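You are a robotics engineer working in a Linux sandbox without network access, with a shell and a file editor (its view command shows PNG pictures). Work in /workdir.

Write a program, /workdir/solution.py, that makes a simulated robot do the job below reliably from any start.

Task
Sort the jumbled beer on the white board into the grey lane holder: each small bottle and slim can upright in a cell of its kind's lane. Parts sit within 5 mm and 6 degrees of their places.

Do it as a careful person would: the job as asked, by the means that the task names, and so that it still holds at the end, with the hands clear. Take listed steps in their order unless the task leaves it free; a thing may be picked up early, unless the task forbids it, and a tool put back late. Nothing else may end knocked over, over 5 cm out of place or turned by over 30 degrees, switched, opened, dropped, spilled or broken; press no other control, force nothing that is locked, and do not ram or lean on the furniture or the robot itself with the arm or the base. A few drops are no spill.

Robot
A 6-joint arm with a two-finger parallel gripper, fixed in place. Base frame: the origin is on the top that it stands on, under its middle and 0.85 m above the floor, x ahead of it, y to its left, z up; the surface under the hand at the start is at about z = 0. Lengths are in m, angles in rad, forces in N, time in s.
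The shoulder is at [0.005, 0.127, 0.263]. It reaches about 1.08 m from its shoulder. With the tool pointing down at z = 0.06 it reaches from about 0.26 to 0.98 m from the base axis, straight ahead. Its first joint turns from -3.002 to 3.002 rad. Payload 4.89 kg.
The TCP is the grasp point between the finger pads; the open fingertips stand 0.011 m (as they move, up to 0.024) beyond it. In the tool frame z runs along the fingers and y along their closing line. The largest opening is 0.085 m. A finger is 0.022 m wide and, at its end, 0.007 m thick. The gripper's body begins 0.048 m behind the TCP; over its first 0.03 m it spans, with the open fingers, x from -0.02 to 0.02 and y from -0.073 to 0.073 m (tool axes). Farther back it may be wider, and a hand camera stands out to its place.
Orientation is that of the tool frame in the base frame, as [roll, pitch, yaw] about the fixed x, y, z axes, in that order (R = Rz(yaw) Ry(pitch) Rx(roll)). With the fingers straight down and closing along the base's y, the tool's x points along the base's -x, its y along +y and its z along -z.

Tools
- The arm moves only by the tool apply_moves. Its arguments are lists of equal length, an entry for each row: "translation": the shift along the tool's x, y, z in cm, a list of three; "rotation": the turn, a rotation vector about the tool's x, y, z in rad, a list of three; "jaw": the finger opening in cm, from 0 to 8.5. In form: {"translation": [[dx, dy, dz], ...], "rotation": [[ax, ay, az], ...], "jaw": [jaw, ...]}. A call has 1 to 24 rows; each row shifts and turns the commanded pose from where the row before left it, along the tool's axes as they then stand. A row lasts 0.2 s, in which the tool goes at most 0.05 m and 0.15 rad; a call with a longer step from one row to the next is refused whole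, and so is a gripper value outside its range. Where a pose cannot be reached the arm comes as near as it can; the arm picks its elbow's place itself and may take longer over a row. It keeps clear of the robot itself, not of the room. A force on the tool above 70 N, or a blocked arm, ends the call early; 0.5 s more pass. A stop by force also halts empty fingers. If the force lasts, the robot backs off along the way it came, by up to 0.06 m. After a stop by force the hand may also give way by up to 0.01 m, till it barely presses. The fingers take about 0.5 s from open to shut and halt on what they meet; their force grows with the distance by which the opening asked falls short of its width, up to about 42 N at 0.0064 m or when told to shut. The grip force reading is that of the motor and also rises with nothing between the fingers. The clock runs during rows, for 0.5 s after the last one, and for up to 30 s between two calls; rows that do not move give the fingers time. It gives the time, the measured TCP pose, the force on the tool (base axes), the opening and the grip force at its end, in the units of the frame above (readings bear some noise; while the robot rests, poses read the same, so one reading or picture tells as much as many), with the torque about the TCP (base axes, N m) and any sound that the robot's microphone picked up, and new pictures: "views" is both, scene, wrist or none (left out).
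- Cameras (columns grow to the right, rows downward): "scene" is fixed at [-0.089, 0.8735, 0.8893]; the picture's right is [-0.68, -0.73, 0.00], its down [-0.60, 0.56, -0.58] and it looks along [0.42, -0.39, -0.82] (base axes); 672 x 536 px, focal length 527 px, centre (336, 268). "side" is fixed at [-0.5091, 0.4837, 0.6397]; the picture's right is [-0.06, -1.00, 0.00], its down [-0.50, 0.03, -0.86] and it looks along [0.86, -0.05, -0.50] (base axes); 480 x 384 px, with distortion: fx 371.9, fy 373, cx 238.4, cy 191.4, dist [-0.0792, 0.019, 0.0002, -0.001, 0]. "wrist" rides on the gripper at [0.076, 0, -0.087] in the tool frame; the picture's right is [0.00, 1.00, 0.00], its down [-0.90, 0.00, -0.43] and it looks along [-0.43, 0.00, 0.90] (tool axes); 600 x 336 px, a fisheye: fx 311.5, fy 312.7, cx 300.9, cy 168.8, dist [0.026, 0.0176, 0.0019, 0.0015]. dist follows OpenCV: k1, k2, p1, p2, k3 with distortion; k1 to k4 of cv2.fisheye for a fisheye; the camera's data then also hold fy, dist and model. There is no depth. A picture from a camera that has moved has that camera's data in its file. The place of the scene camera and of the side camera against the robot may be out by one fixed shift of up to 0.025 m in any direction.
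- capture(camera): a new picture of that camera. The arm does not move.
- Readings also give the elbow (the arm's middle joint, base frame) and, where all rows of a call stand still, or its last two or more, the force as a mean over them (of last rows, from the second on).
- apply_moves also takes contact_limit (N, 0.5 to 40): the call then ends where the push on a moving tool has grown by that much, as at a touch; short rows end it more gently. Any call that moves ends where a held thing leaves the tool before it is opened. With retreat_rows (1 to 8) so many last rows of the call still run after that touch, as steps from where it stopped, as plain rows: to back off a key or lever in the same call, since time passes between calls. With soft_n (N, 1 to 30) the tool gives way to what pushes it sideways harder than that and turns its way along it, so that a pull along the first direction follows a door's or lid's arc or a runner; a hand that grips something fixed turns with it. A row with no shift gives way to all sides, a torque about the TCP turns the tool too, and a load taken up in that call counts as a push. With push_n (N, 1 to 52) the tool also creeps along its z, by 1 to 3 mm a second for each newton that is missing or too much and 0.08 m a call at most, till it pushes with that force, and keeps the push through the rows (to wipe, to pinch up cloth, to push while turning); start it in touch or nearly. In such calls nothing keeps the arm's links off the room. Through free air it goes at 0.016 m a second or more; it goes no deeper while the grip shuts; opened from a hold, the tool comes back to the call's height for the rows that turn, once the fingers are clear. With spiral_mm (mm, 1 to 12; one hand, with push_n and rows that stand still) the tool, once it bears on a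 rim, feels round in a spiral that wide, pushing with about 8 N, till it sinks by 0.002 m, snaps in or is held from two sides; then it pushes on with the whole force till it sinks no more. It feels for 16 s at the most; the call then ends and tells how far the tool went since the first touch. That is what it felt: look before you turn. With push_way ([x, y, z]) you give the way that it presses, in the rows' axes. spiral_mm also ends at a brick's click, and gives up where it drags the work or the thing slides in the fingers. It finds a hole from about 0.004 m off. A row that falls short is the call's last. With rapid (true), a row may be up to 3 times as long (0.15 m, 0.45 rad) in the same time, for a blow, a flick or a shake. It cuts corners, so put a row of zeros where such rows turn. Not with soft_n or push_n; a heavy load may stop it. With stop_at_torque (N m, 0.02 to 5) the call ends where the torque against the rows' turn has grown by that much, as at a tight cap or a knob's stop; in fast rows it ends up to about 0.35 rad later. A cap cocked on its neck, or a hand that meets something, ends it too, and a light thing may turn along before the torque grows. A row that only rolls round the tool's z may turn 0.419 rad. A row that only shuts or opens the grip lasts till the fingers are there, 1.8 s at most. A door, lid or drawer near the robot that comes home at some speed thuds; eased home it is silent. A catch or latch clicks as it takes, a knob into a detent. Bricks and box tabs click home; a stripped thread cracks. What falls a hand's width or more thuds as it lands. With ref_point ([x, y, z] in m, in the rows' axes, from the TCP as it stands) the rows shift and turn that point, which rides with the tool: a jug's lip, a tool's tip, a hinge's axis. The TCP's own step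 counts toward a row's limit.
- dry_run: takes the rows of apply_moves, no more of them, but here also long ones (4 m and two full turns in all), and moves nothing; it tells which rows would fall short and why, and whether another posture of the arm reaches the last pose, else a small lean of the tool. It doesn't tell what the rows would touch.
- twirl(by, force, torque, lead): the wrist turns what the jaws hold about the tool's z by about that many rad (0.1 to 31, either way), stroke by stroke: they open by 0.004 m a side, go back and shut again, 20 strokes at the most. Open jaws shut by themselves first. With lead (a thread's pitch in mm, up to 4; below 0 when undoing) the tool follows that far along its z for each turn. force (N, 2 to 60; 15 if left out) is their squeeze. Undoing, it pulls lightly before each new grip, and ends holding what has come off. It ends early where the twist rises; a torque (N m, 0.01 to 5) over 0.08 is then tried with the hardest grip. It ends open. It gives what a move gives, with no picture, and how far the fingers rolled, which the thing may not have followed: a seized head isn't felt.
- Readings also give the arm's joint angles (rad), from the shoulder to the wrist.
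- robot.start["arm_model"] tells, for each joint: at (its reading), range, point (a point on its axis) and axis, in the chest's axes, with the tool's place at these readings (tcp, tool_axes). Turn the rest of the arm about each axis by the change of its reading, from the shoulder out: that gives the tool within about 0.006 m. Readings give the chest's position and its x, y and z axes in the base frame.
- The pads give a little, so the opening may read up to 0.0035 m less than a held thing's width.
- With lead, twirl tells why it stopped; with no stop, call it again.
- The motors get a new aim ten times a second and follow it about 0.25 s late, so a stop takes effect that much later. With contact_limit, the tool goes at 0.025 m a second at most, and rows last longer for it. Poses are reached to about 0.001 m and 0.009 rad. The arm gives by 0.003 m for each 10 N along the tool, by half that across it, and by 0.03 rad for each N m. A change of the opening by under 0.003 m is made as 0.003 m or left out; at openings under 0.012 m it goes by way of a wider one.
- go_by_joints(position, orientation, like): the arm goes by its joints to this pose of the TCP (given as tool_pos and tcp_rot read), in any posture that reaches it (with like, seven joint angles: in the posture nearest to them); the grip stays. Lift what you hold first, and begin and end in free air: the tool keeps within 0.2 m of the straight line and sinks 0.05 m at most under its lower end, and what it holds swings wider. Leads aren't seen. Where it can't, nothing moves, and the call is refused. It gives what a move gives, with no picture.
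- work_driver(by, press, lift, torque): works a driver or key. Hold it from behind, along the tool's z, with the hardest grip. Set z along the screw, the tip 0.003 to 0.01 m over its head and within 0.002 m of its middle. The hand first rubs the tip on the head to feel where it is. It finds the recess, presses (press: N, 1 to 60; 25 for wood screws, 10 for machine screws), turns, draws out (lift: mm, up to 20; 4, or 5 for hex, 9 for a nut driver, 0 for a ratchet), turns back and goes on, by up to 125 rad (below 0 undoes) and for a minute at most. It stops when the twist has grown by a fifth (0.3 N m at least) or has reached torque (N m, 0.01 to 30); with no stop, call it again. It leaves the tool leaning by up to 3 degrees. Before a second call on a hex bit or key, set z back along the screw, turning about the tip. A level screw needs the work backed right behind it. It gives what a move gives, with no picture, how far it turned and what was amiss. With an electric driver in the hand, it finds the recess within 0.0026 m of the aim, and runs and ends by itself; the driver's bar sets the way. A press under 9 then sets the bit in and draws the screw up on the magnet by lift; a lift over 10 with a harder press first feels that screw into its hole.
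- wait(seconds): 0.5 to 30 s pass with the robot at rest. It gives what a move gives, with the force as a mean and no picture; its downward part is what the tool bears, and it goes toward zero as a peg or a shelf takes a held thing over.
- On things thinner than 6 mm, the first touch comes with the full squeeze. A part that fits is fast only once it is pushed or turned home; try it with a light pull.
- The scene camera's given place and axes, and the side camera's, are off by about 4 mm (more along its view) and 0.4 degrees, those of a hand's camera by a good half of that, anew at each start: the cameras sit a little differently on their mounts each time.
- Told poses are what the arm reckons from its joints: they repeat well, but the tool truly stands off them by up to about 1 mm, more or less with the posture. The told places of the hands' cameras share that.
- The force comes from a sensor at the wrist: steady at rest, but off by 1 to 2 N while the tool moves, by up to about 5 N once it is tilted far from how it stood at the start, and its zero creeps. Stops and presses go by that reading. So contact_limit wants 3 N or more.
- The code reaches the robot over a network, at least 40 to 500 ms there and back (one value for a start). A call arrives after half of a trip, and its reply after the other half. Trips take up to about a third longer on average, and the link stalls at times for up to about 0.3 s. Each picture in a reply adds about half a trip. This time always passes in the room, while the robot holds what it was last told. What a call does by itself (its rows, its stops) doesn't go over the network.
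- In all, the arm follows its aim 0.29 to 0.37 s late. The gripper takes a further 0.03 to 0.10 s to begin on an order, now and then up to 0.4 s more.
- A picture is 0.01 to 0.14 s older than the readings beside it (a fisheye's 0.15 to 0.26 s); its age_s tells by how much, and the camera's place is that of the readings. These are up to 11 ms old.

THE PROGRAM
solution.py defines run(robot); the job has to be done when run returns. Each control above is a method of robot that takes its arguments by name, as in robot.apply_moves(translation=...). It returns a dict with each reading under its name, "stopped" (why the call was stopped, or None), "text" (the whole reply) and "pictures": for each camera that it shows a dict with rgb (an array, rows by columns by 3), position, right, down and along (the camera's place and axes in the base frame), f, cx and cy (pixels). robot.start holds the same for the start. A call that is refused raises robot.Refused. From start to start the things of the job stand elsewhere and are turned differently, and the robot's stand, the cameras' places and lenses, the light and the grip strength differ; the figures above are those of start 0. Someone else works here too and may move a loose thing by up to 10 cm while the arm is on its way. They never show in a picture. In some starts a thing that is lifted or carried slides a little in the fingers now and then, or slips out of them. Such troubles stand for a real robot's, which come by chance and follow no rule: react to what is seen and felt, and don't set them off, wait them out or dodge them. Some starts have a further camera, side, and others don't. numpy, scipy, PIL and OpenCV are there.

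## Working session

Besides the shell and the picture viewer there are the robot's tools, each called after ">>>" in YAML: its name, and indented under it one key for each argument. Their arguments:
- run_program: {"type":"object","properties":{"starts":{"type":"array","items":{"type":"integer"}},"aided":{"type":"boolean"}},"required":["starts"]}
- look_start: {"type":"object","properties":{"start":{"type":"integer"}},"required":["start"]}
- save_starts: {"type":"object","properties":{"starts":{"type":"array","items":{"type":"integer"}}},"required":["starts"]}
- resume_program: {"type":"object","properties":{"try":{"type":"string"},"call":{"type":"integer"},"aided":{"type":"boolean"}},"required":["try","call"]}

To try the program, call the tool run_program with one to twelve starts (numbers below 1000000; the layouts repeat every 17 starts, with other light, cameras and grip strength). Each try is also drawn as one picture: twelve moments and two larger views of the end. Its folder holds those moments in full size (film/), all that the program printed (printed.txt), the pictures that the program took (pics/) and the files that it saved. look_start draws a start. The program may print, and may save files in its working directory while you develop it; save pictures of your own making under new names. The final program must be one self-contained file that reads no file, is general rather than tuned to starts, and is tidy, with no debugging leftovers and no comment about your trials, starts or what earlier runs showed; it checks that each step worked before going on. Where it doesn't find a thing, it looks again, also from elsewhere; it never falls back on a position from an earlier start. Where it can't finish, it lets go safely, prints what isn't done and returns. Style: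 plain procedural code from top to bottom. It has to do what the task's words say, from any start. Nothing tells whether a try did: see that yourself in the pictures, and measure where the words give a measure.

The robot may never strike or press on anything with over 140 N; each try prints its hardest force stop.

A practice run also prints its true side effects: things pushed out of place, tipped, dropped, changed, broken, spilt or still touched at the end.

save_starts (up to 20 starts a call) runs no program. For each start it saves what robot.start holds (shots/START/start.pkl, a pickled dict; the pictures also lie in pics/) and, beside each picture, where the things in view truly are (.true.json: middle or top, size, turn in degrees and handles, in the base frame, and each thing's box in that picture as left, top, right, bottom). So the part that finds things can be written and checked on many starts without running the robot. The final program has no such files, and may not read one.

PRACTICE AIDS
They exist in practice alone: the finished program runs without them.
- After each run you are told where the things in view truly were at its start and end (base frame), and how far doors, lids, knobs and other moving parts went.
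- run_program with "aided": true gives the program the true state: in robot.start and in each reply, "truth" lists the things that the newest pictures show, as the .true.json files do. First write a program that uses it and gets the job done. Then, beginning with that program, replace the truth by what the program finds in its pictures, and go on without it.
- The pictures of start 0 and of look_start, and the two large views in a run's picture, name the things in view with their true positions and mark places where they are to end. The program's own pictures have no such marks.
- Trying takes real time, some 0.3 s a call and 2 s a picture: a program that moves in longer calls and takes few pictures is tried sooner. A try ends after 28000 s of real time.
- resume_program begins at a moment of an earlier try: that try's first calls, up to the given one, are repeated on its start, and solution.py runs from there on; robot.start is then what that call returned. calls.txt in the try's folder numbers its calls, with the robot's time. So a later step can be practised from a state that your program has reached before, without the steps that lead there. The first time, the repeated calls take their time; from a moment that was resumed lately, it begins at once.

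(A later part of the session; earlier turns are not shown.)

```bash
cd /workdir && cat src/f_look.py src/g_job.py
```

```text
# ---------------------------------------------------------------- looking

# Where the hand looks from: its place from the middle of the holder, its heading and its pitch.
LOOKOUTS = [(0.07, 0.0, 0.35, 0.0, 0.35), (0.08, -0.256, 0.37, 0.0, 0.35), (0.21, -0.286, 0.37, 0.0, 0.2),
            (0.21, 0.0, 0.33, 0.0, 0.2), (0.17, 0.25, 0.315, 0.0, 0.2), (0.06, 0.275, 0.335, 0.0, 0.3),
            (0.04, 0.0, 0.245, 0.0, 0.2), (0.0, -0.1, 0.27, 1.57, 0.3), (0.0, 0.12, 0.27, 1.57, 0.3), (-0.02, 0.02, 0.25, 3.0, 0.1)]
MORE_LOOKOUTS = [(0.17, 0.3, 0.28, -1.2, 0.3), (0.24, 0.12, 0.28, 0.8, 0.3), (0.22, -0.14, 0.28, -0.8, 0.3), (0.1, -0.3, 0.28, -1.2, 0.3),
                 (-0.07, -0.13, 0.33, 0.0, 0.35), (-0.2, 0.03, 0.33, 0.0, 0.35), (-0.2, 0.25, 0.33, 0.0, 0.35), (-0.04, 0.29, 0.28, 0.8, 0.3)]
NEARBY, EVERYWHERE = (-0.2, 0.38, -0.44, 0.44), (-0.44, 0.38, -0.44, 0.44)


def look():
    return view_of(arm["robot"].capture(camera="wrist")["pictures"]["wrist"], arm["reply"]["gripper_width"])


def lookout_pose(x, y, z, heading, pitch):
    return pose_of(to_base([x, y, z]), room["rack"][1] @ axes_of(np.array([0, 0, 0, heading, 0, pitch])))


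def look_from(lookouts):
    """Views from those of the lookouts that the hand can get to."""
    return [look() for lookout in lookouts if travel(lookout_pose(*lookout))]


def search_holder():
    """Where the holder roughly is, by the first pictures or else by new ones from a hand that turns on the spot; or None."""
    robot, start = arm["robot"], arm["aim"].copy()
    views = [view_of(picture, OPEN if name == "wrist" else None) for name, picture in sorted(robot.start["pictures"].items())]
    for heading, pitch in ((0.0, 0.0), (0.0, 0.4), (1.2, 0.0), (-1.2, 0.0), (2.4, 0.0), (0.0, 0.0)):
        for view in views:
            score, origin, turn = spot_holder(view)
            if score > 0.3:
                return origin, turn
        pose = np.array([*start[:2], max(start[2], 0.38), start[3] + heading, 0.0, pitch])
        follow([shifted(start, (pose[2] - start[2]) * UP), pose] * int(in_reach(pose[None])[0]), 0.03)
        views = [look(), view_of(robot.capture(camera="scene")["pictures"]["scene"])]
    return None


def holder_shift(views):
    """How far the holder has clearly moved by these views, and how well it fits; its pose is updated."""
    before, fits = room["holder"], []
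    for shift in (1e-5, 0.002, 0.008):
        room["holder"] = before
        fits.append((fit_holder(views, shift), room["holder"]))
    quality, pose = max(fits, key=lambda fit: fit[0])
    room["holder"] = pose if quality > 1.25 * fits[0][0] + 0.02 else before
    return np.linalg.norm(room["holder"][0] - before[0]) + 0.15 * np.linalg.norm(room["holder"][1][0] - before[1][0]), quality


def find_holder_again(views):
    """Follows the holder, also if it now stands somewhere else."""
    quality = holder_shift(views)[1]
    if quality < 0.07:
        before = room["holder"]
        room["holder"] = spot_holder(views[0])[1:]
        if fit_holder(views, 0.004) < max(1.5 * quality, 0.08):
            room["holder"] = before


def survey():
    """Looks at the whole board and finds the holder and the items afresh; the first time also the hand camera's mount."""
    known, views = room["items"], look_from(LOOKOUTS)
    if len(views) < 3:
        raise Upset("the hand can't get over the board")
    if arm["mount"].any():
        find_holder_again(views)
    else:
        if min(fit_holder(views, 0.004, 0.003), fit_holder(views, 0.001, 0.0015)) < 0.06:
            arm["mount"] = np.zeros(6)
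            raise Upset("the holder can't be made out")
        room["rack"] = room["holder"]
    room["items"] = find_items(views, known, NEARBY, 1)
    if len(room["items"]) < len(CELLS):
        room["items"] = find_items(views + look_from(MORE_LOOKOUTS), room["items"] + known, EVERYWHERE, 2)
    if len(room["items"]) >= len(CELLS):
        room["blocked"] = []
    for item in room["items"]:
        same = [old for old in known if np.linalg.norm(along(old, 0.5) - along(item, 0.5)) < 0.015] + [{}]
        item.update({key: same[0].get(key, 0) for key in ("stood", "aside", "doubts")}, tried=same[0].get("tried", []))


def doubt(thing, reason):
    """Calls for a new survey, unless surveys have shown this doubt to be idle before."""
    thing["doubts"] = thing.get("doubts", 0) + 1
    if thing["doubts"] <= 2:
        raise Upset(reason)


def check_room(view):
    """Makes sure that the holder and the items in view are where they were."""
    for item in room["items"]:
        others = all_but(item)
        score, count = likeness(item, [view], others)
        plain = count > 45 and np.linalg.norm(along(item, 0.5) - view["place"]) < 0.36
        if plain and score < 0.07 and likeness(fit_item(item, [view], others, slides(item, 0.0015)), [view], others)[0] < 0.05:
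            doubt(item, f"a {item['kind']} is not where it was")
    before = room["holder"]
    shift, quality = holder_shift([view])
    room["holder"] = before
    if shift > 0.006 and quality > 0.12:
        doubt(room, "the holder has moved")


def measure_item(item, views):
    """Corrects the pose of an item by close views of it."""
    others = all_but(item)
    flat = min(lean(item), abs(lean(item) - np.pi / 2)) < 0.01
    fit = fit_item(item, views, others, slides(item, 0.002) if flat else free_moves(item, 0.002, 0.02))
    score, count = likeness(fit, views, others)
    if count > 45 and score > 0.07:
        item.update(fit)
    elif count > 45:
        doubt(item, f"the {item['kind']} is not where it was")


def sight_load(load):
    """The load as a new picture shows it in the fingers; it may have slid along them or turned about their closing line."""
    view, item = look(), placed(load, arm["pose"])
    closing, axis = axes_of(arm["pose"])[:, 1], item["axis"]
    across, sideways = unit(np.cross(closing, axis)), load["axis"][2] > -0.85
    moves = np.array([[*0.005 * axis, 0, 0, 0], [*(0.007 if sideways else 0.002) * across, 0, 0, 0], [*0.0005 * closing, 0, 0, 0]]
                     + [[*np.cross(way, item["foot"] - arm["pose"][:3]), *way] for way in (0.03 * closing, 0.004 * across)])
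    starts = [0 * axis, -0.008 * axis, -0.018 * axis] + [0.014 * across, -0.014 * across] * int(sideways)
    fits = [item] + [fit_item(dict(item, foot=item["foot"] + start), [view], room["items"], moves, (1.0, 0.3)) for start in starts]
    scores = [likeness(fit, [view], room["items"])[0] for fit in fits]
    return carried(fits[np.argmax(scores)], arm["pose"]) if max(scores) > 0.1 else load


def measure_load(least=0.003):
    """Follows the load's slide in the fingers since it was last seen, if that is over the least. Gives its size."""
    load, before, seen = arm["load"], arm["seen"], sight_load(arm["seen"])
    slid = dict(before, foot=before["foot"] + ((seen["foot"] - before["foot"]) @ before["axis"]) * before["axis"])
    arm["seen"] = now = next(option for option in (before, slid, seen) if difference(option, seen) < least)
    arm["load"] = dict(load, foot=load["foot"] + now["foot"] - before["foot"], axis=unit(load["axis"] + now["axis"] - before["axis"]))
    return difference(now, before)
# ---------------------------------------------------------------- the job

NUDGES = [(0, 0), (0, 0), (-1, 0), (1, 0), (0, -1), (0, 1), (-1, -1), (1, 1), (-1, 1), (1, -1)]


def way_out(pose, back):
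    """The poses on the way back from a grasp or a release to where the empty hand is over all items."""
    corner = backed_off(pose, back, 0.1)
    top = raised(corner[None], hand_balls(OPEN), 0.205)[0]
    return [corner, top] if top[2] > corner[2] else [raised(pose[None], hand_balls(OPEN), 0.205)[0]]


def withdraw():
    if lowest(arm["aim"][None], hand_balls(OPEN))[0] < 0.2:
        follow([shifted(arm["aim"], 0.004 * arm["back"])] + way_out(arm["aim"], arm["back"]), 0.025)
    arm["back"] = UP


def approach(corners):
    for corner in corners:
        if not feel_to(corner, 0.005, 6) and np.linalg.norm((arm["pose"] - corner)[:3]) > 0.005:
            raise Upset("the hand touched something")


def holding():
    return arm["reply"]["gripper_width"] > 0.6 * arm["held"] > 0


def take(plan):
    """Looks at the item from close by and grasps it. False if it needs a new plan."""
    item, grasp = plan["item"], plan["grasp"]
    way = way_out(grasp["pose"], grasp["back"])[::-1]
    if not travel(way[0]):
        room["shunned"].append(way[0])
        return False
    if not confirm(way[1:] + [grasp["pose"]] + plan["carry"] + [plan["setting"]["pose"]]):
        return False
    planned, views = dict(item), [look()]
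    measure_item(item, views)
    check_room(views[0])
    if lean(item) > 0.8 and item["kind"] != "bottle":
        item.update(named(item, views, all_but(item)), kind=item["kind"])
    if difference(item, planned) > 0.006:
        return False
    item["tried"] = item["tried"] + [grasp["pose"]]
    near = backed_off(grasp_pose(item, grasp, grasp["pose"][3]), grasp["back"], 0.045 if lean(item) < 0.8 else 0.065)
    arm.update(back=grasp["back"], jaw=grasp["opening"])
    approach([pose for pose in way[1:] if pose[2] > near[2] + 0.01] + [near])
    send([arm["aim"]])
    views.append(look())
    measure_item(item, views[1:])
    measure_item(item, views)
    if difference(item, planned) > 0.006:
        withdraw()
        return False
    approach([grasp_pose(item, grasp, grasp["pose"][3])])
    load = carried(item, arm["pose"])
    load["foot"][1] -= along(load, grasp["height"] / LENGTH[item["kind"]])[1]
    if abs(set_jaw(0.0) - grasp["width"]) > 0.005:
        set_jaw(grasp["opening"])
        raise Upset(f"the fingers did not close on the {item['kind']}")
    room["items"] = all_but(item)
    seen = sight_load(load)
    arm.update(held=grasp["width"], seen=seen, load=load if difference(seen, load) < 0.0045 and lean(item) % (np.pi / 2) < 0.01 else seen)
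    return True


def plan_anew(places):
    """A plan that brings the load from where it is now to one of the places."""
    grasp = dict(pose=arm["aim"].copy(), width=arm["held"], pitch=0.0, height=0.0, cost=0.0)
    return plan_move(placed(arm["load"], arm["aim"]), [grasp], places, room["items"], 60)


def carry(plan):
    """Lifts the load and takes it to over its place, by a new way if it slides in the fingers. Gives the plan that it went by."""
    follow([plan["carry"][0] + (arm["aim"] - plan["grasp"]["pose"]) * [1, 1, 0, 1, 1, 1]], 0.01)
    arm["back"] = UP
    if measure_load() > 0.005:
        plan = not plan["lay"] and plan_anew([(0.0, plan["setting"]["foot"])])
        if not plan:
            raise Upset(f"the {arm['load']['kind']} has slid in the fingers")
        follow(plan["carry"][:1], 0.01)
    follow(plan["carry"][1:], 0.025)
    return plan


def set_down(plan):
    """Lowers the load until it rests on its place; where it lands on a rim, again and a little to one side."""
    kind, foot, heading = arm["load"]["kind"], plan["setting"]["foot"], plan["setting"]["pose"][3]
    in_cell = within(HOLDER, to_local(foot, "holder"))
    for attempt, nudge in enumerate(NUDGES):
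        slide = measure_load(0.0015 if attempt else 0.003)
        goal = plan["setting"]["pose"] if plan["lay"] else setting_pose(arm["load"], foot, heading)
        if slide > 0.005 and shaft_clearance(goal[None], UP, arm["held"] + RELEASE, room["items"])[0] < 0.001:
            raise Upset(f"the {kind} has slid in the fingers")
        goal = shifted(goal, 0.0025 * room["holder"][1] @ [*nudge, 0])
        follow([shifted(goal, max(arm["aim"][2] - goal[2], 0.03) * UP)], 0.008)
        touched = not feel_to(shifted(goal, -0.014 * UP), 0.0025, 6)
        if not holding():
            raise Upset(f"the {kind} has slipped out of the fingers")
        if touched and arm["pose"][2] > goal[2] + 0.0025:
            measure_load(0.002)
        left = placed(arm["load"], arm["pose"])["foot"][2] - foot[2]
        if touched and left < (0.003 if in_cell else 0.013):
            return
        follow([shifted(arm["aim"], max(0.03 - left, 0.008) * UP)], 0.008)
        if left > 0.032:
            break
    room["blocked"] += [foot] * (not in_cell)
    raise Upset(f"the {kind} won't go down")


def let_go():
    """Opens the fingers a little, draws the hand out and gives the item as it was left."""
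    item = dict(placed(arm["load"], arm["pose"]), tried=[], doubts=0)
    if lean(item) < 0.1:
        item = rested(dict(item, axis=UP))
    room["items"].append(item)
    width, arm["held"] = max(arm["held"], arm["reply"]["gripper_width"]), 0.0
    set_jaw(width + RELEASE)
    withdraw()
    return item


def move_item(plan):
    if take(plan):
        set_down(carry(plan))
        item = let_go()
        item.update(stood=not plan["lay"], aside=plan.get("aside"))
        if abs(arm["aim"][5]) < 0.4:
            view = look()
            measure_item(item, [view])
            check_room(view)


def put_away():
    """Stands the load on a free spot or, failing that, lowers it by touch where it is, and lets go."""
    for _ in range(3):
        try:
            measure_load()
            plan = plan_anew(free_spots(placed(arm["load"], arm["pose"]), room["items"]))
            if plan:
                set_down(carry(plan))
                let_go()
                return
        except Upset:
            if not holding():
                return
    feel_to(shifted(arm["aim"], -lowest(arm["aim"][None], item_balls(arm["load"]))[0] * UP), 0.003, 6)
    let_go()


def recover():
    """Frees the hand after an upset and takes it out from among the items."""
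    if holding():
        put_away()
    arm["held"] = 0.0
    withdraw()


def report():
    """Prints what is done and what is not."""
    done = [cell_of(item) for item in room["items"] if is_sorted(item)]
    print(f"{len(done)} of {len(CELLS)} cells hold an upright item of their lane's kind.")
    for item in room["items"]:
        if not is_sorted(item):
            print(f"Not done: the {item['kind']} at {along(item, 0.5).round(3)} is not in a cell of its lane.")
    if len(room["items"]) < len(CELLS):
        print(f"Not done: no item was found for {len(CELLS) - len(room['items'])} of the cells.")


def run(robot):
    room.update(base=(np.zeros(3), np.eye(3)), shunned=[], blocked=[], items=[], doubts=0)
    arm.update(robot=robot, jaw=OPEN, back=UP, held=0.0, mount=np.zeros(6))
    read(robot.start)
    arm["aim"] = arm["pose"].copy()

    try:
        room["rack"] = room["holder"] = search_holder()
        for view in look_from(LOOKOUTS[:1]) if room["holder"] else []:
            score, origin, turn = spot_holder(view)
            if score > 0.3:
                room["rack"] = room["holder"] = origin, turn
    except (Upset, robot.Refused) as upset:
        print("While looking for the holder:", upset)
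    if not room.get("holder"):
        print("Not done: the holder was not found.")
        return

    moves, upsets, surveyed, checked = 0, 0, False, False
    while moves < 100 and upsets < 20:
        try:
            if not surveyed:
                recover()
                survey()
                surveyed = checked = True
            plan = plan_next()
            if plan:
                moves, checked = moves + 1, False
                move_item(plan)
            elif checked:
                break
            else:
                surveyed = False
        except (Upset, robot.Refused) as upset:
            print("Looking again:", upset)
            upsets, surveyed = upsets + 1, False

    try:
        recover()
        travel(lookout_pose(*LOOKOUTS[0]))
    except (Upset, robot.Refused) as upset:
        print("The hand could not be parked:", upset)
    report()
```

```bash
cd /workdir && cat src/b_geom.py src/e_motion.py
```

```text
# ---------------------------------------------------------------- geometry

def unit(v):
    return v / (np.linalg.norm(v, axis=-1, keepdims=True) + 1e-12)


def turn_by(angle):
    return Rotation.from_rotvec(angle * UP).as_matrix()


def to_base(points, frame="rack"):
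    origin, turn = room[frame]
    return np.asarray(points, float) @ turn.T + origin


def to_local(points, frame="rack"):
    origin, turn = room[frame]
    return (np.asarray(points, float) - origin) @ turn


def within(box, q, margin=0.0):
    x, y = q[..., 0], q[..., 1]
    return (x > box[0] - margin) & (x < box[1] + margin) & (y > box[2] - margin) & (y < box[3] + margin)


def grid(box, step):
    xs, ys = np.arange(box[0], box[1], step), np.arange(box[2], box[3], step)
    return np.stack(np.broadcast_arrays(xs[:, None], ys[None], 0.0), -1)


def floor_under(points):
    return np.where(within(HOLDER, to_local(points, "holder")), CELL_Z, np.where(within(BOARD, to_local(points)), BOARD_Z, 0.0))


def cell_foot(index):
    return to_base([*CELLS[index][1:], CELL_Z], "holder")


def along(item, share):
    return item["foot"] + share * LENGTH[item["kind"]] * item["axis"]


def lean(item):
    return float(np.arccos(np.clip(item["axis"][2], -1, 1)))


def difference(item, other):
    return max(np.linalg.norm(along(item, end) - along(other, end)) for end in (0.0, 1.0))


def cell_of(item):
    """The cell that the item stands in, or None."""
    for index in range(len(CELLS)):
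        off = item["foot"] - cell_foot(index)
        if np.hypot(off[0], off[1]) < 0.0055 and abs(off[2]) < 0.004 and lean(item) < 0.07:
            return index
    return None


def is_sorted(item):
    index = cell_of(item)
    return index is not None and CELLS[index][0] == item["kind"]


def axes_of(pose):
    return Rotation.from_euler("ZXY", pose[..., 3:] + [0, 0, np.pi]).as_matrix()


def pose_of(position, axes, heading=None):
    """The pose for these tool axes; its heading is the one nearest to the given one, or that the wrist can take."""
    pose = np.concatenate([position, Rotation.from_matrix(axes * [-1, 1, -1]).as_euler("ZXY")], -1)
    if heading is None:
        joints = arm_posture(pose)[0]
        heading = joints[..., 0] - joints[..., 5]
    pose[..., 3] += 2 * np.pi * np.round((heading - pose[..., 3]) / (2 * np.pi))
    return pose


def shifted(pose, shift):
    return pose + np.concatenate([shift, np.zeros_like(shift)], -1)


def arm_posture(pose):
    """Joint angles, how far the arm is stretched (cosine of the elbow's bend) and points along its links."""
    axes = axes_of(pose)
    tool = axes[..., 2]
    wrist = pose[..., :3] - 0.2421 * tool - SHOULDER
    span = np.maximum(np.hypot(wrist[..., 0], wrist[..., 1]), 0.135)
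    q1 = np.arctan2(wrist[..., 1], wrist[..., 0]) - np.arcsin(0.134 / span)
    out = np.stack([np.cos(q1), np.sin(q1), 0 * q1], -1)
    side = np.cross(UP, out)
    q5 = np.arccos(np.clip((tool * side).sum(-1), -1, 1))
    swing = np.arctan2(-(tool * out).sum(-1), -tool[..., 2])
    link = np.cos(swing)[..., None] * out - np.sin(swing)[..., None] * UP
    knee = wrist - 0.1 * link
    far, high = (knee * out).sum(-1), knee[..., 2]
    stretch = (far ** 2 + high ** 2 - 0.425 ** 2 - 0.392 ** 2) / (2 * 0.425 * 0.392)
    q3 = np.arccos(np.clip(stretch, -1, 1))
    q2 = np.arctan2(far, high) - np.arctan2(0.392 * np.sin(q3), 0.425 + 0.392 * np.cos(q3))
    q6 = np.arctan2((axes[..., 0] * np.cross(link, tool)).sum(-1), -(axes[..., 0] * link).sum(-1))
    elbow = 0.425 * (np.sin(q2)[..., None] * out + np.cos(q2)[..., None] * UP)
    forearm_end = knee - 0.127 * side
    points = [wrist + 0.04 * tool, wrist, knee + 0.05 * link, knee, knee - 0.06 * side, forearm_end]
    points += [forearm_end + share * (elbow - forearm_end) for share in (0.17, 0.34, 0.5)]
    return np.stack([q1, q2, q3, q2 + q3 - swing, q5, q6], -1), stretch, np.stack(points, -2) + SHOULDER


def in_reach(poses):
    """Whether the arm takes these poses within its joints' ranges and clear of itself."""
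    joints, stretch, _ = arm_posture(poses)
    q1, q2, q3, q4, q5, q6 = joints.T
    least_q2 = np.interp(q1, [0.35, 0.45, 0.55, 0.65, 0.85, 1.2, 1.45, 1.75],
                         [-0.85, -0.70, -0.40, -0.33, -0.27, -0.25, -0.17, -0.04])
    fine = (stretch < 0.9) & (q3 < 2.75) & (q2 > least_q2) & (q4 < 3.85) & (q4 > 0.0) & (np.abs(q5 - np.pi / 2) < 1.1)
    fine &= (np.abs(q6) < 2.98) & (np.abs(q1 - q6 - poses[:, 3]) < 2.0)
    for pose in room["shunned"]:
        fine &= np.abs((poses - pose) / [0.03, 0.03, 0.03, 0.4, 0.2, 0.1]).max(1) > 1
    return fine


def hand_balls(width):
    """Balls (x, y, z, radius in the tool frame) that cover the hand at this opening."""
    half = width / 2
    ahead = np.sqrt(0.0575 ** 2 - (half - 0.0057) ** 2) - 0.044
    finger = [(x, half + 0.004, ahead + z, 0.004) for x in (-0.0075, 0.0075) for z in (0.0075, -0.002, -0.011, -0.02)]
    for side in (-1, 1):
        finger += [(side * 0.006, half + 0.011, ahead - 0.024, 0.006), (side * 0.006, half + 0.0255, ahead - 0.04, 0.0085),
                   (side * 0.013, half + 0.0075, ahead - 0.0335, 0.007), (side * 0.012, half / 2 + 0.01, ahead / 2 - 0.0555, 0.008)]
    finger += [(0, half + 0.018, -0.06, 0.015), (0, 0.053, -0.08, 0.018), (0, 0.028, -0.068, 0.02), (0, 0.02, -0.095, 0.032)]
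    body = [(0, 0, -0.068, 0.02), (0, 0, -0.118, 0.04), (0, 0, -0.145, 0.041), (0, 0, -0.175, 0.043),
            (-0.04, 0, -0.125, 0.02), (0.08, 0, -0.097, 0.028), (0.05, 0, -0.115, 0.022)]
    return np.concatenate([finger, np.array(finger) * [1, -1, 1, 1], body])


def carried(item, pose):
    """The item as seen from the tool at this pose."""
    axes = axes_of(pose)
    return dict(item, foot=(item["foot"] - pose[:3]) @ axes, axis=item["axis"] @ axes)


def placed(load, pose):
    axes = axes_of(pose)
    return dict(load, foot=pose[:3] + axes @ load["foot"], axis=axes @ load["axis"])


def cross_axes(axis):
    first = unit(np.cross(axis, UP if abs(axis[2]) < 0.7 else [0.0, 1.0, 0.0]))
    return first, np.cross(axis, first)


def item_balls(item):
    radius, length = RADIUS[item["kind"]], LENGTH[item["kind"]]
    first, second = cross_axes(item["axis"])
    rim = [(radius - 0.007) * (np.cos(t) * first + np.sin(t) * second) for t in np.arange(6) * np.pi / 3]
    balls = [(*(item["foot"] + h * item["axis"]), radius) for h in np.linspace(0.026, 0.108, 6)]
    balls += [(*(item["foot"] + 0.007 * item["axis"] + out), 0.007) for out in rim]
    if item["kind"] == "bottle":
        balls += [(*(item["foot"] + h * item["axis"]), 0.016) for h in (0.14, 0.162)]
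    else:
        balls += [(*(item["foot"] + (length - 0.007) * item["axis"] + out), 0.007) for out in rim]
    return np.array(balls)


def box_distance(points, obstacles):
    nearest = np.full(points.shape[:-1], 1.0, np.float32)
    for frame, boxes in obstacles:
        local = np.ascontiguousarray(np.moveaxis(to_local(points, frame), -1, 0), np.float32)
        for box in boxes.astype(np.float32):
            x, y, z = (np.maximum(box[2 * i] - local[i], local[i] - box[2 * i + 1]) for i in range(3))
            outside = np.sqrt(np.maximum(x, 0) ** 2 + np.maximum(y, 0) ** 2 + np.maximum(z, 0) ** 2)
            nearest = np.minimum(nearest, outside + np.minimum(np.maximum(np.maximum(x, y), z), 0))
    return nearest


def item_distance(points, item):
    offset = points - item["foot"].astype(np.float32)
    height = offset @ item["axis"].astype(np.float32)
    out = np.sqrt(np.maximum(np.einsum("...i,...i", offset, offset) - height ** 2, 0))
    nearest = 1.0
    for radius, top in HULLS[item["kind"]]:
        a, b = out - radius, np.maximum(-height, height - top)
        nearest = np.minimum(nearest, np.hypot(np.maximum(a, 0), np.maximum(b, 0)) + np.minimum(np.maximum(a, b), 0))
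    return nearest


def clearance(poses, balls, items, obstacles=FIXTURES):
    """For each pose the least distance of the balls and the arm from the items and the obstacles; -1 where out of reach."""
    least = np.full(len(poses), -1.0)
    fine = in_reach(poses)
    if fine.any():
        poses = poses[fine]
        links = arm_posture(poses)[2]
        centres = poses[:, None, :3] + balls[:, :3] @ axes_of(poses).transpose(0, 2, 1)
        centres = np.concatenate([centres, links], 1).astype(np.float32)
        gap = box_distance(centres, obstacles)
        for item in items:
            near = np.linalg.norm(centres - along(item, 0.5).astype(np.float32), axis=-1) < 0.18
            gap[near] = np.minimum(gap[near], item_distance(centres[near], item))
        least[fine] = (gap - np.append(balls[:, 3], np.full(links.shape[1], 0.05))).min(1)
    return least


def line(start, end, step=0.012):
    count = int(max(np.linalg.norm((end - start)[:3]) / step, np.linalg.norm((end - start)[3:]) / (6 * step))) + 2
    return np.linspace(start, end, count)


def lowest(poses, balls):
    return poses[:, 2] + (axes_of(poses)[:, 2] @ balls[:, :3].T - balls[:, 3]).min(1)


def find_route(start, goal, balls, items, levels, toll, obstacles=FIXTURES):
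    """Corner poses of a free way from start to goal with the lowest ball at the levels, or None. Height costs a toll."""
    spots = to_base(grid((-0.36, 0.36, -0.39, 0.40), 0.03)).reshape(-1, 3)[:, :2]
    detour = np.linalg.norm(spots - start[:2], axis=1) + np.linalg.norm(spots - goal[:2], axis=1)
    ring = np.array([[np.cos(t), np.sin(t)] for t in np.arange(12) * np.pi / 6])
    rings = [end[:2] + radius * ring for end in (start, goal) for radius in (0.02, 0.04)]
    spots = np.concatenate([[start[:2], goal[:2]], *rings, spots[detour < np.linalg.norm(goal[:2] - start[:2]) + 0.3]])
    behind, ahead = np.linalg.norm(spots - start[:2], axis=1), np.linalg.norm(spots - goal[:2], axis=1)
    share = np.append([0, 1], behind[2:] / (behind[2:] + ahead[2:] + 1e-9))
    flat = np.column_stack([spots, 0 * share, start[3:] + share[:, None] * (goal - start)[3:]])
    flat[:, 2] -= lowest(flat, balls)
    nodes = np.concatenate([shifted(flat, level * UP) for level in levels] + [[start, goal]])
    first, last = len(nodes) - 2, len(nodes) - 1

    def effort(poses, gaps):
        aloft = np.maximum(lowest(poses, balls) - levels[0], 0)
        return 1 + toll * aloft + 150 * np.maximum(0.03 - gaps, 0) + 2 * ~within((-0.1, 0.33, -0.36, 0.33), to_local(poses[:, :3]))

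    def spread(a, b):
        return np.linalg.norm((a - b)[..., :3], axis=-1) + 0.02 * np.linalg.norm((a - b)[..., 3:], axis=-1) + 1e-4

    gaps = clearance(nodes, balls, items, obstacles)
    from_ends = np.append(np.tile(np.minimum(behind, ahead), len(levels)), [0, 0])
    usable = (gaps > np.interp(from_ends, [0, 0.06], [min(0.005, gaps[first], gaps[last]) - 0.001, 0.014])) & (gaps > -1)
    places = np.column_stack([nodes[:first, :2], np.arange(first) // len(flat) * 0.03])
    pairs = cKDTree(places).query_pairs(0.044, output_type="ndarray")
    ends = [(first + end, level * len(flat) + end) for end in (0, 1) for level in range(len(levels))]
    pairs = np.concatenate([pairs, ends, [(first, last)]])
    pairs = pairs[usable[pairs].all(1)]
    rate = effort(nodes, gaps)
    costs = spread(nodes[pairs[:, 0]], nodes[pairs[:, 1]]) * rate[pairs].mean(1)
    costs[pairs.min(1) >= first] *= 3
    for _ in range(60):
        graph = coo_matrix((costs, pairs.T), (len(nodes),) * 2)
        total, before = dijkstra(graph, directed=False, indices=first, return_predecessors=True)
        if not np.isfinite(total[last]):
            return None
        chain = [last]
        while chain[0] != first:
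            chain.insert(0, before[chain[0]])
        corners, at = [start], 0
        while at < len(chain) - 1:
            for to in range(len(chain) - 1, at, -1):
                poses = line(nodes[chain[at]], nodes[chain[to]])
                seen = clearance(poses, balls, items, obstacles)
                cost = spread(poses[0], poses[-1]) * effort(poses, seen).mean()
                if (seen.min() > min(0.02, gaps[chain[at:to + 1]].min() - 0.002)
                        and (to == at + 1 or cost < total[chain[to]] - total[chain[at]] + 0.03)):
                    break
            else:
                break
            corners.append(nodes[chain[to]])
            at = to
        if at == len(chain) - 1:
            return corners
        keep = ~np.isin(pairs, chain[at:at + 2]).all(1)
        pairs, costs = pairs[keep], costs[keep]
    return None


# ---------------------------------------------------------------- moving

class Upset(Exception):
    """A step did not go as planned; the room has to be looked at again."""


def read(reply):
    heading = reply["joint angles"][0] - reply["joint angles"][6]
    arm["pose"] = pose_of(np.array(reply["tool_pos"], float), Rotation.from_euler("xyz", reply["tcp_rot"]).as_matrix(), heading)
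    arm["reply"] = reply
    return reply


def rows_for(poses, jaw):
    poses = np.concatenate([[arm["aim"]], poses])
    axes = axes_of(poses)
    shifts = np.einsum("nji,nj->ni", axes[:-1], np.diff(poses[:, :3], axis=0))
    turns = Rotation.from_matrix(axes[:-1].transpose(0, 2, 1) @ axes[1:]).as_rotvec()
    return dict(translation=(100 * shifts).tolist(), rotation=turns.tolist(), jaw=[100 * jaw] * len(shifts))


def send(poses, **options):
    """Takes the tool through these poses, a row each. True if it got to the last; else the aim is where it stopped."""
    for first in range(0, len(poses), 24):
        part = np.array(poses[first:first + 24])
        reply = read(arm["robot"].apply_moves(**rows_for(part, arm["jaw"]), **options))
        off = arm["pose"] - part[-1]
        if reply["stopped"] or np.abs(off / [0.008, 0.008, 0.008, 0.06, 0.06, 0.06]).max() > 1:
            arm["aim"] = arm["pose"].copy()
            return False
        arm["aim"] = part[-1] + 0.25 * off * (np.abs(reply["ft_force"]).max() < 12)
    return True


def eased(start, end, step):
    """Row poses from start to end that set off and arrive gently."""
    change = end - start
    count = int(np.ceil(1.5 * max(np.linalg.norm(change[:3]) / step, np.abs(change[3:]).sum() / min(4.5 * step, 0.14)))) + 1
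    share = np.arange(1, count + 1) / count
    return list(start + (share ** 2 * (3 - 2 * share))[:, None] * change)


def follow(corners, step):
    """Goes through the corner poses in free air."""
    corners = list(corners)
    while corners:
        poses = []
        while corners:
            start = poses[-1] if poses else arm["aim"]
            piece = eased(start, corners[0], step) + [corners[0]]
            if len(piece) > 24:
                corners.insert(0, (start + corners[0]) / 2)
            elif len(poses) + len(piece) > 24:
                break
            else:
                poses += piece
                corners.pop(0)
        if not send(poses):
            if not arm["reply"]["stopped"]:
                room["shunned"].append(poses[-1])
            raise Upset(arm["reply"]["stopped"] or "the arm fell short of a pose")


def feel_to(goal, step, force):
    """Goes straight to the goal; False if it touches something before."""
    return send(line(arm["aim"], goal, step)[1:], contact_limit=force)


def set_jaw(width):
    """Moves the fingers and gives the opening that they end at."""
    arm["jaw"] = min(width, OPEN)
    send([arm["aim"]] * 4)
    return arm["reply"]["gripper_width"]


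def confirm(corners):
    """Asks the robot whether it can go through the corner poses, and remembers a pose that it can't take."""
    poses = []
    for corner in corners:
        start = poses[-1] if poses else arm["aim"]
        poses += list(np.linspace(start, corner, 2 + int(np.linalg.norm((corner - start) * [4, 4, 4, 1, 1, 1]))))[1:]
    try:
        text = arm["robot"].dry_run(**rows_for(poses[:24], arm["jaw"]))["text"]
    except arm["robot"].Refused:
        return True
    short = re.search(r"fall short: rows? (\d+)", text)
    if short:
        room["shunned"].append(poses[int(short.group(1)) - 1])
    return not short


def travel(goal):
    """Takes the empty hand to the goal, over all items. False if there is no way."""
    for _ in range(3):
        route = find_travel(arm["aim"], goal)
        if not route:
            break
        if confirm(route):
            arm["jaw"] = OPEN
            follow(route, 0.045)
            return True
    return False
```

```bash
cd /workdir && cat src/c_plan.py src/d2_holder.py
```

```text
# ---------------------------------------------------------------- planning

HEADINGS = np.arange(24) * np.pi / 12
CARRY_LEVELS = (0.057, 0.09, 0.128, 0.168, 0.21)
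TRAVEL_LEVELS = (0.225, 0.27, 0.33)
RELEASE = 0.011
MOST_TRIES = 8


def raised(poses, balls, level):
    return shifted(poses, np.maximum(level - lowest(poses, balls), 0)[:, None] * UP)


def backed_off(poses, back, rise):
    """The poses after a retreat by rise: the first part along back, the rest straight up."""
    return shifted(poses, min(rise, 0.1) * back + max(rise - 0.1, 0) * UP)


def shaft_clearance(poses, back, width, items):
    """The clearance of the empty hand at these poses and on its way back from them to over all items."""
    balls = hand_balls(width)
    gaps = clearance(poses, balls, items)
    for rise in (0.012, 0.025, 0.045, 0.07, 0.1, 0.135, 0.17, 0.2):
        higher = backed_off(poses, back, rise)
        rows = (gaps > 0) & (higher[:, 2] < 0.265)
        if rows.any():
            gaps[rows] = np.minimum(gaps[rows], clearance(higher[rows], balls, items))
    return gaps


def tightness(gaps, least=0.003):
    return np.where(gaps > least, 400 * np.maximum(0.01 - gaps, 0) + 20 * np.maximum(0.03 - gaps, 0) + 10 * (gaps < 0.003), np.inf)


def grasp_pose(item, grasp, heading=None):
    """The tool pose of a grasp, which gives a line to close along, a pitch against the item's axis and a height on it."""
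    across = unit(grasp["across"] - (grasp["across"] @ item["axis"]) * item["axis"])
    frame = np.column_stack([np.cross(across, item["axis"]), across, item["axis"]])
    point = item["foot"] + grasp["height"] * item["axis"] + grasp["shallow"] * grasp["back"]
    return pose_of(point, frame @ Rotation.from_euler("y", np.pi + grasp["pitch"]).as_matrix(), heading)


def top_grasps(item):
    bottle, grasps = item["kind"] == "bottle", []
    width = 2 * (CAP_RADIUS if bottle else RADIUS[item["kind"]])
    for heading in HEADINGS:
        for pitch in (0, -0.1, 0.1, -0.2, 0.2, -0.35, 0.35, -0.5, 0.5, -0.7, 0.7):
            for depth in (0.004, -0.005) if bottle else (0.011 + 0.008 * abs(pitch),):
                grasps.append(dict(across=np.array([-np.sin(heading), np.cos(heading), 0]), back=UP, pitch=pitch, shallow=0.0,
                                   height=LENGTH[item["kind"]] - depth, width=width, opening=width + (0.026 if bottle else 0.02),
                                   cost=4 * abs(pitch) + 1.5 * (depth < 0)))
    return grasps


def side_grasps(item):
    width, grasps = 2 * RADIUS[item["kind"]], []
    for roll in (0, -0.2, 0.2, -0.35, 0.35):
        level = unit(np.cross(UP, item["axis"]))
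        across = np.cos(roll) * level + np.sin(roll) * np.cross(item["axis"], level)
        for side in (-1, 1):
            for slant in (0.7, 0.5, 0.3, 0.1, -0.1):
                for height in (0.075,) if item["kind"] == "bottle" else (0.1, 0.08, 0.06):
                    for room_left in (0.024, 0.013):
                        grasps.append(dict(across=side * across, back=np.cross(item["axis"], across), pitch=side * (slant - np.pi / 2),
                                           shallow=0.005 + 0.022 * abs(roll), height=height, width=width, opening=width + room_left,
                                           cost=abs(slant - 0.5) + 12 * abs(height - 0.08) + 3 * abs(roll) + (room_left < 0.02)))
    return grasps


def find_grasps(item, others):
    """The ways to take hold of the item that leave room for the hand, cheapest first."""
    lying = lean(item) > 0.8
    grasps = side_grasps(item) if lying else top_grasps(item)
    poses = np.array([grasp_pose(item, grasp) for grasp in grasps])
    costs, openings, backs = (np.array([grasp[key] for grasp in grasps], float) for key in ("cost", "opening", "back"))
    for pose in item["tried"]:
        costs += 6 * (np.abs((poses - pose) / [0.03, 0.03, 0.03, 0.4, 0.15, 0.3]).max(1) < 1)
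    for opening in set(openings):
        rows = openings == opening
        costs[rows] += tightness(shaft_clearance(poses[rows], backs[rows], opening, others + [item] * lying))
    return [dict(grasps[i], pose=poses[i], cost=costs[i]) for i in np.argsort(costs) if np.isfinite(costs[i])]


def free_cells(kind, others):
    """The empty cells of a lane as (cost, foot); cheap are those that leave the other cells and lying items in reach."""
    cells = []
    for index, (lane, x, y) in enumerate(CELLS):
        foot = cell_foot(index)
        probe = (foot + np.outer([0.01, 0.05, 0.09, 0.13], UP)).astype(np.float32)
        if lane == kind and all(item_distance(probe, other).min() > RADIUS[kind] + 0.002 for other in others):
            hinders = sum(max(0, 0.1 - np.linalg.norm((along(other, 1.5) - foot)[:2])) for other in others if lean(other) > 0.8)
            cells.append((40 * x + 25 * abs(y) + 60 * hinders, foot))
    return [(cost - min(cost for cost, _ in cells), foot) for cost, foot in cells]


def free_spots(item, others):
    """Roomy places on the board where an item can stand for a while, as (cost, foot)."""
    local = grid((BOARD[0] + 0.05, BOARD[1] - 0.05, BOARD[2] + 0.06, BOARD[3] - 0.05), 0.015).reshape(-1, 3) + BOARD_Z * UP
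    feet = to_base(local)
    gaps = box_distance(feet, [TRAY, RACK, STAND])
    for other in others:
        gaps = np.minimum(gaps, item_distance((feet + 0.03 * UP).astype(np.float32), other))
    for foot in room["blocked"]:
        gaps = np.minimum(gaps, np.linalg.norm(feet - foot, axis=1) - 0.08)
    costs = 40 * np.maximum(0.07 - gaps, 0) + 5 * np.linalg.norm(feet - along(item, 0.5), axis=1) + 10 * (local[:, 0] - 0.17) ** 2
    costs[(gaps < 0.045) | ~in_reach(np.column_stack([feet + 0.25 * UP, 0 * feet]))] = np.inf
    spots = []
    while len(spots) < 12 and np.isfinite(costs.min()):
        best = costs.argmin()
        spots.append((costs[best], feet[best]))
        costs[np.linalg.norm(feet - feet[best], axis=1) < 0.06] = np.inf
    return spots


def setting_pose(load, foot, heading):
    """The tool pose with this heading at which the load stands upright on foot."""
    pose = np.zeros(np.shape(heading) + (6,))
    pose[..., 3], pose[..., 4], pose[..., 5] = heading, np.arcsin(load["axis"][1]), np.arctan2(load["axis"][0], -load["axis"][2])
    pose[..., :3] = foot - axes_of(pose) @ load["foot"]
    return pose


def find_settings(load, width, places, others):
    """The ways to stand the load on one of the places that leave room for the hand."""
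    headings = np.arange(-12, 24) * np.pi / 12 + np.arctan2(*room["holder"][1][1::-1, 0])
    poses = np.concatenate([setting_pose(load, foot, headings) for _, foot in places])
    costs = np.repeat([cost for cost, _ in places], len(headings))
    costs = costs + tightness(shaft_clearance(poses, UP, width + RELEASE, others), 0.0)
    return [dict(pose=poses[i], foot=places[i // len(headings)][1], cost=costs[i]) for i in np.nonzero(np.isfinite(costs))[0]]


def find_layings(load, grasp, places, others):
    """The ways to lay a lying load down again on one of the places, so that it is easy to stand up from there."""
    item, ways = placed(load, grasp["pose"]), []
    for cost, foot in places:
        for turn in np.arange(-11, 12) * np.pi / 12:
            pose = grasp["pose"] + [0, 0, 0, turn, 0, 0]
            pose[:3] += foot + RADIUS[item["kind"]] * UP - along(placed(load, pose), 0.5)
            axis = axes_of(pose) @ load["axis"]
            retake = pose_of(foot + 0.033 * UP, axes_of(np.array([0, 0, 0, np.arctan2(axis[1], axis[0]), 0, 0.6])))
            ways.append(dict(pose=pose, retake=retake, foot=placed(load, pose)["foot"], cost=cost))
    poses, retakes = (np.array([way[key] for way in ways]) for key in ("pose", "retake"))
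    costs = tightness(clearance(poses, item_balls(load), others, [TRAY, RACK, STAND]))
    costs += tightness(shaft_clearance(poses, UP, grasp["width"] + RELEASE, others)) + tightness(shaft_clearance(retakes, UP, 0.077, others))
    return [dict(way, cost=way["cost"] + cost) for way, cost in zip(ways, costs) if np.isfinite(cost)]


def find_carry(start, goal, load, width, others):
    """Corner poses from where the load rests to just over the goal, or None."""
    balls = np.concatenate([hand_balls(width), item_balls(load)])
    clear = shifted(start, 0.012 * UP)
    ways, in_holder = [], within(HOLDER, to_local(along(placed(load, start), 0.3), "holder"))
    for aside in [np.zeros(3)] + [0.03 * np.array([np.cos(t), np.sin(t), 0]) for t in HEADINGS[::3]]:
        lifted = raised(shifted(clear, aside)[None], balls, CARRY_LEVELS[0] + 0.03 * aside.any())[0]
        way = [clear, shifted(clear, aside), lifted] if aside.any() else [lifted]
        gaps = clearance(np.concatenate([line(a, b) for a, b in zip([clear] + way, way)]), balls, others, [TRAY, RACK, STAND])
        ways.append((min(gaps.min(), 0.005) + 0.3 * min(gaps.mean(), 0.015) - 0.001 * aside.any(), way))
        if gaps.min() > 0.005 or in_holder:
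            break
    way = max(ways, key=lambda entry: entry[0])[1]
    route = find_route(way[-1], raised(goal[None], balls, CARRY_LEVELS[0])[0], balls, others, CARRY_LEVELS, 70)
    return route and way + route[1:]


def plan_move(item, grasps, places, others, worst, lay=False):
    """The cheapest way found to bring the item to one of the places; None if there is none within the worst cost."""
    options, settings, counts = [], {}, {}
    for grasp in grasps if places else []:
        key = (round(grasp["pitch"], 2), grasp["height"], lay and id(grasp))
        counts[key] = counts.get(key, 0) + 1
        if grasp["cost"] < worst and counts[key] <= 3 and (key in settings or len(settings) < 10):
            load = carried(item, grasp["pose"])
            if key not in settings:
                settings[key] = find_layings(load, grasp, places, others) if lay else find_settings(load, grasp["width"], places, others)
            options += [(grasp["cost"] + setting["cost"] + 0.15 * abs(setting["pose"][3] - grasp["pose"][3]), grasp, setting, load)
                        for setting in settings[key]]
    failed = []
    for cost, grasp, setting, load in sorted(options, key=lambda option: option[0]):
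        both = np.append(grasp["pose"], setting["pose"])
        if cost > worst or len(failed) >= 5:
            break
        if all(np.abs((both - other) / np.tile([0.05, 0.05, 0.05, 0.9, 0.3, 0.3], 2)).max() > 1 for other in failed):
            if not lay:
                setting = dict(setting, pose=setting_pose(load, setting["foot"], setting["pose"][3]))
            carry = find_carry(grasp["pose"], setting["pose"], load, grasp["width"], others)
            cost += 50 * max(lowest(np.array(carry), item_balls(load)).max() - 0.075, 0) if carry else np.inf
            if cost <= worst:
                return dict(item=item, grasp=grasp, setting=setting, carry=carry, cost=cost, lay=lay)
            failed.append(both)
    return None


def all_but(*left_out):
    return [item for item in room["items"] if not any(item is other for other in left_out)]


def plan_sorting(loose):
    """A plan for the item that is best dealt with next: into a cell, or first upright onto a free spot. Else None."""
    tops = [along(item, 1.0) for item in loose if lean(item) > 0.8]

    def urgency(item):
        hinders = min([np.linalg.norm(along(item, 0.5) - top) for top in tops], default=0)
        return len(item["tried"]) // 2, not item.get("stood"), lean(item) < 0.8, hinders

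    grasps = {}
    for worst in (4, 6, 9, 40):
        for item in sorted(loose, key=urgency):
            others = all_but(item)
            if id(item) not in grasps:
                grasps[id(item)] = find_grasps(item, others)
            upright, lying = lean(item) < 0.07, lean(item) > 0.8
            plan = upright and plan_move(item, grasps[id(item)], free_cells(item["kind"], others), others, worst)
            if not plan and (not upright or worst > 4 and not item.get("stood")):
                plan = plan_move(item, grasps[id(item)], free_spots(item, others), others, worst)
            if not plan and worst > 9 and not upright:
                places = free_spots(item, others) if lying else free_cells(item["kind"], others)
                plan = plan_move(item, grasps[id(item)], places, others, worst, lay=lying)
            if plan:
                return plan
    return None


def plan_clearing(stuck):
    """A plan that sets aside one of the standing items which leave the hand no room at a stuck one. Else None."""
    for item in stuck:
        near = sorted(all_but(item), key=lambda other: item_distance(np.array([along(other, 0.5), along(other, 0.9)]), item).min())
        blockers = [other for other in near if lean(other) < 0.8 and len(other["tried"]) < MOST_TRIES][:8]
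        for other in blockers[::-1]:
            fewer = [blocker for blocker in blockers if blocker is not other]
            if any(grasp["cost"] < 6 for grasp in find_grasps(item, all_but(item, *fewer))):
                blockers = fewer
        for blocker in blockers if find_grasps(item, all_but(item, *blockers)) else []:
            others = all_but(blocker)
            spots = [(cost, foot) for cost, foot in free_spots(blocker, others) if np.linalg.norm(foot - along(item, 0.5)) > 0.15]
            plan = plan_move(blocker, find_grasps(blocker, others), spots, others, 40)
            if plan:
                return dict(plan, aside=True)
    return None


def plan_next():
    """The next move: first for what lies or leans in the holder, last for what was set aside. None if there is none."""
    loose = [item for item in room["items"] if not is_sorted(item) and len(item["tried"]) < MOST_TRIES]
    strays = [item for item in loose if within(HOLDER, to_local(along(item, 0.5), "holder"), 0.02)]
    for group in (strays, [item for item in loose if not item.get("aside")]):
        plan = plan_sorting(group) or plan_clearing(group)
        if plan:
            return plan
    return plan_sorting([item for item in loose if item.get("aside")])


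def find_travel(start, goal):
    """Corner poses that take the empty hand over all items to the goal, if need be with its fingers straight down between."""
    balls, middle = hand_balls(OPEN), to_base([0.12, 0.0, 0.33])
    plumb = [np.array([*pose[:2], max(pose[2], 0.28), pose[3], 0, 0]) for pose in (start, goal)]
    central = [np.array([*middle, *pose[3:]]) for pose in (start, goal)]
    for stops in ([], plumb[:1], plumb[1:], plumb, central, [central[0], np.array([*middle, 0.8, 0, 0]), central[1]]):
        route = [start]
        for stop in stops + [goal]:
            leg = route and find_route(route[-1], stop, balls, [], TRAVEL_LEVELS, 0, [ALL_ITEMS, RACK, STAND])
            route = leg and route + leg[1:]
        if route:
            return route[1:]
    return None


# ---------------------------------------------------------------- finding the holder

def holder_lines():
    """Points on the edges of the holder's walls, dividers and labels, and the directions of these edges."""
    lines = [((x, -0.19, WALL_Z), (x, 0.19, WALL_Z)) for x in (0.092, 0.101)]
    for kind, y in LANES.items():
        end = 0.026 if kind == "bottle" else 0.088
        lines += [((-0.088, y + side, WALL_Z), (0.088, y + side, WALL_Z)) for side in (-0.0597, 0.0597)]
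        lines += [((x, y - 0.055, z), (x, y + 0.055, z)) for x, z in ((-0.101, 0.0386), (-0.1206, 0.0196))]
        for side in (-0.0034, 0.0034):
            lines += [((-0.088, y + side, DIVIDER_Z), (end, y + side, DIVIDER_Z))]
            lines += [((x + side, y - 0.054, DIVIDER_Z), (x + side, y + 0.054, DIVIDER_Z)) for x in (-0.032, 0.032)]
    points = [np.linspace(a, b, int(np.linalg.norm(np.subtract(b, a)) / 0.006)) for a, b in lines]
    return np.concatenate(points), np.concatenate([unit(np.gradient(line, axis=0)) for line in points])


def spot_holder(view):
    """Where within reach the picture looks most like the holder with its labels to the robot, as (likeness, origin, turn)."""
    points, tangents = holder_lines()
    step, spots = 0.003, []
    cells = grid((-0.5, 0.95, -0.95, 0.95), step)
    low = points[:, 2] < 0.025
    fields = [edge_field(view, cells + z * UP)[0] for z in (DIVIDER_Z, WALL_Z)]
    for angle in np.arange(120) * np.pi / 60:
        turn = turn_by(angle)
        flat, edges = points @ turn.T @ [1, 1j, 0], -(tangents @ turn.T @ [1, 1j, 0]) ** 2
        score = sum(rows.mean() * agreement(field, flat[rows], edges[rows], step) for field, rows in zip(fields, (low, ~low)))
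        score *= cells @ turn[:, 0] > 0
        spots.append((score.max(), cells.reshape(-1, 3)[score.argmax()], turn))
    return max(spots, key=lambda spot: spot[0])


def unhidden(view, points, items):
    """Which of the points are in front of the camera with none of the items in the way."""
    place, axes = eye_of(view)
    rays = points - place
    seen = unit(rays) @ axes[:, 2] > 0.4
    for item in items:
        start = place - item["foot"]
        flat_start, flat_rays = start - (start @ item["axis"]) * item["axis"], rays - np.outer(rays @ item["axis"], item["axis"])
        a, b = (flat_rays ** 2).sum(1) + 1e-12, flat_rays @ flat_start
        for radius, top in HULLS[item["kind"]]:
            square = b ** 2 - a * (flat_start @ flat_start - (radius + 0.001) ** 2)
            shares = np.clip((-b + np.outer([-1, 1], np.sqrt(np.maximum(square, 0)))) / a, 0, 1)
            heights = start @ item["axis"] + shares * (rays @ item["axis"])
            seen &= ~((shares[1] > shares[0]) & (heights.max(0) > 0) & (heights.min(0) < top + 0.001))
    return seen


def fit_holder(views, shift, mount=0.0):
    """Corrects the holder's pose, by up to about shift, and with mount the hand camera's too. Gives the fit's quality."""
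    local, tangents = holder_lines()
    for share in (1.0, 0.3):
        origin, turn = room["holder"]
        points, profiles, rates = to_base(local, "holder"), [], []
        for view in views:
            place, axes = eye_of(view)
            facing = unit(place - points) @ turn @ [-0.7, 0.0, 0.7] > 0.3
            rows = unhidden(view, points, room["items"]) & (facing | (local[:, 0] > -0.1))
            if rows.any():
                profile, rate, free = edge_profiles(view, points[rows], tangents[rows] @ turn.T, 30)
                spin = np.cross(points[rows] - origin, rate)[:, 2:]
                camera = -np.hstack([rate @ axes, np.cross(points[rows] - place, rate) @ axes]) * view["on_hand"]
                profiles.append(profile[free > 0])
                rates.append(np.hstack([rate[:, :2], spin, camera])[free > 0])
        if sum(map(len, profiles)) < 60:
            return 0.0
        profiles, rates = np.concatenate(profiles), np.concatenate(rates)
        change = settle(profiles, rates, share * np.array([shift, shift, 3 * shift] + [mount + 1e-9] * 3 + [3 * mount + 1e-9] * 3))
        room["holder"] = origin + [*change[:2], 0], turn @ turn_by(change[2])
        arm["mount"] = arm["mount"] + change[3:]
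    return float(profiles[np.arange(len(rates)), np.clip(np.rint(rates @ change).astype(int) + 30, 0, 60)].sum() / (len(rates) + 60))
```

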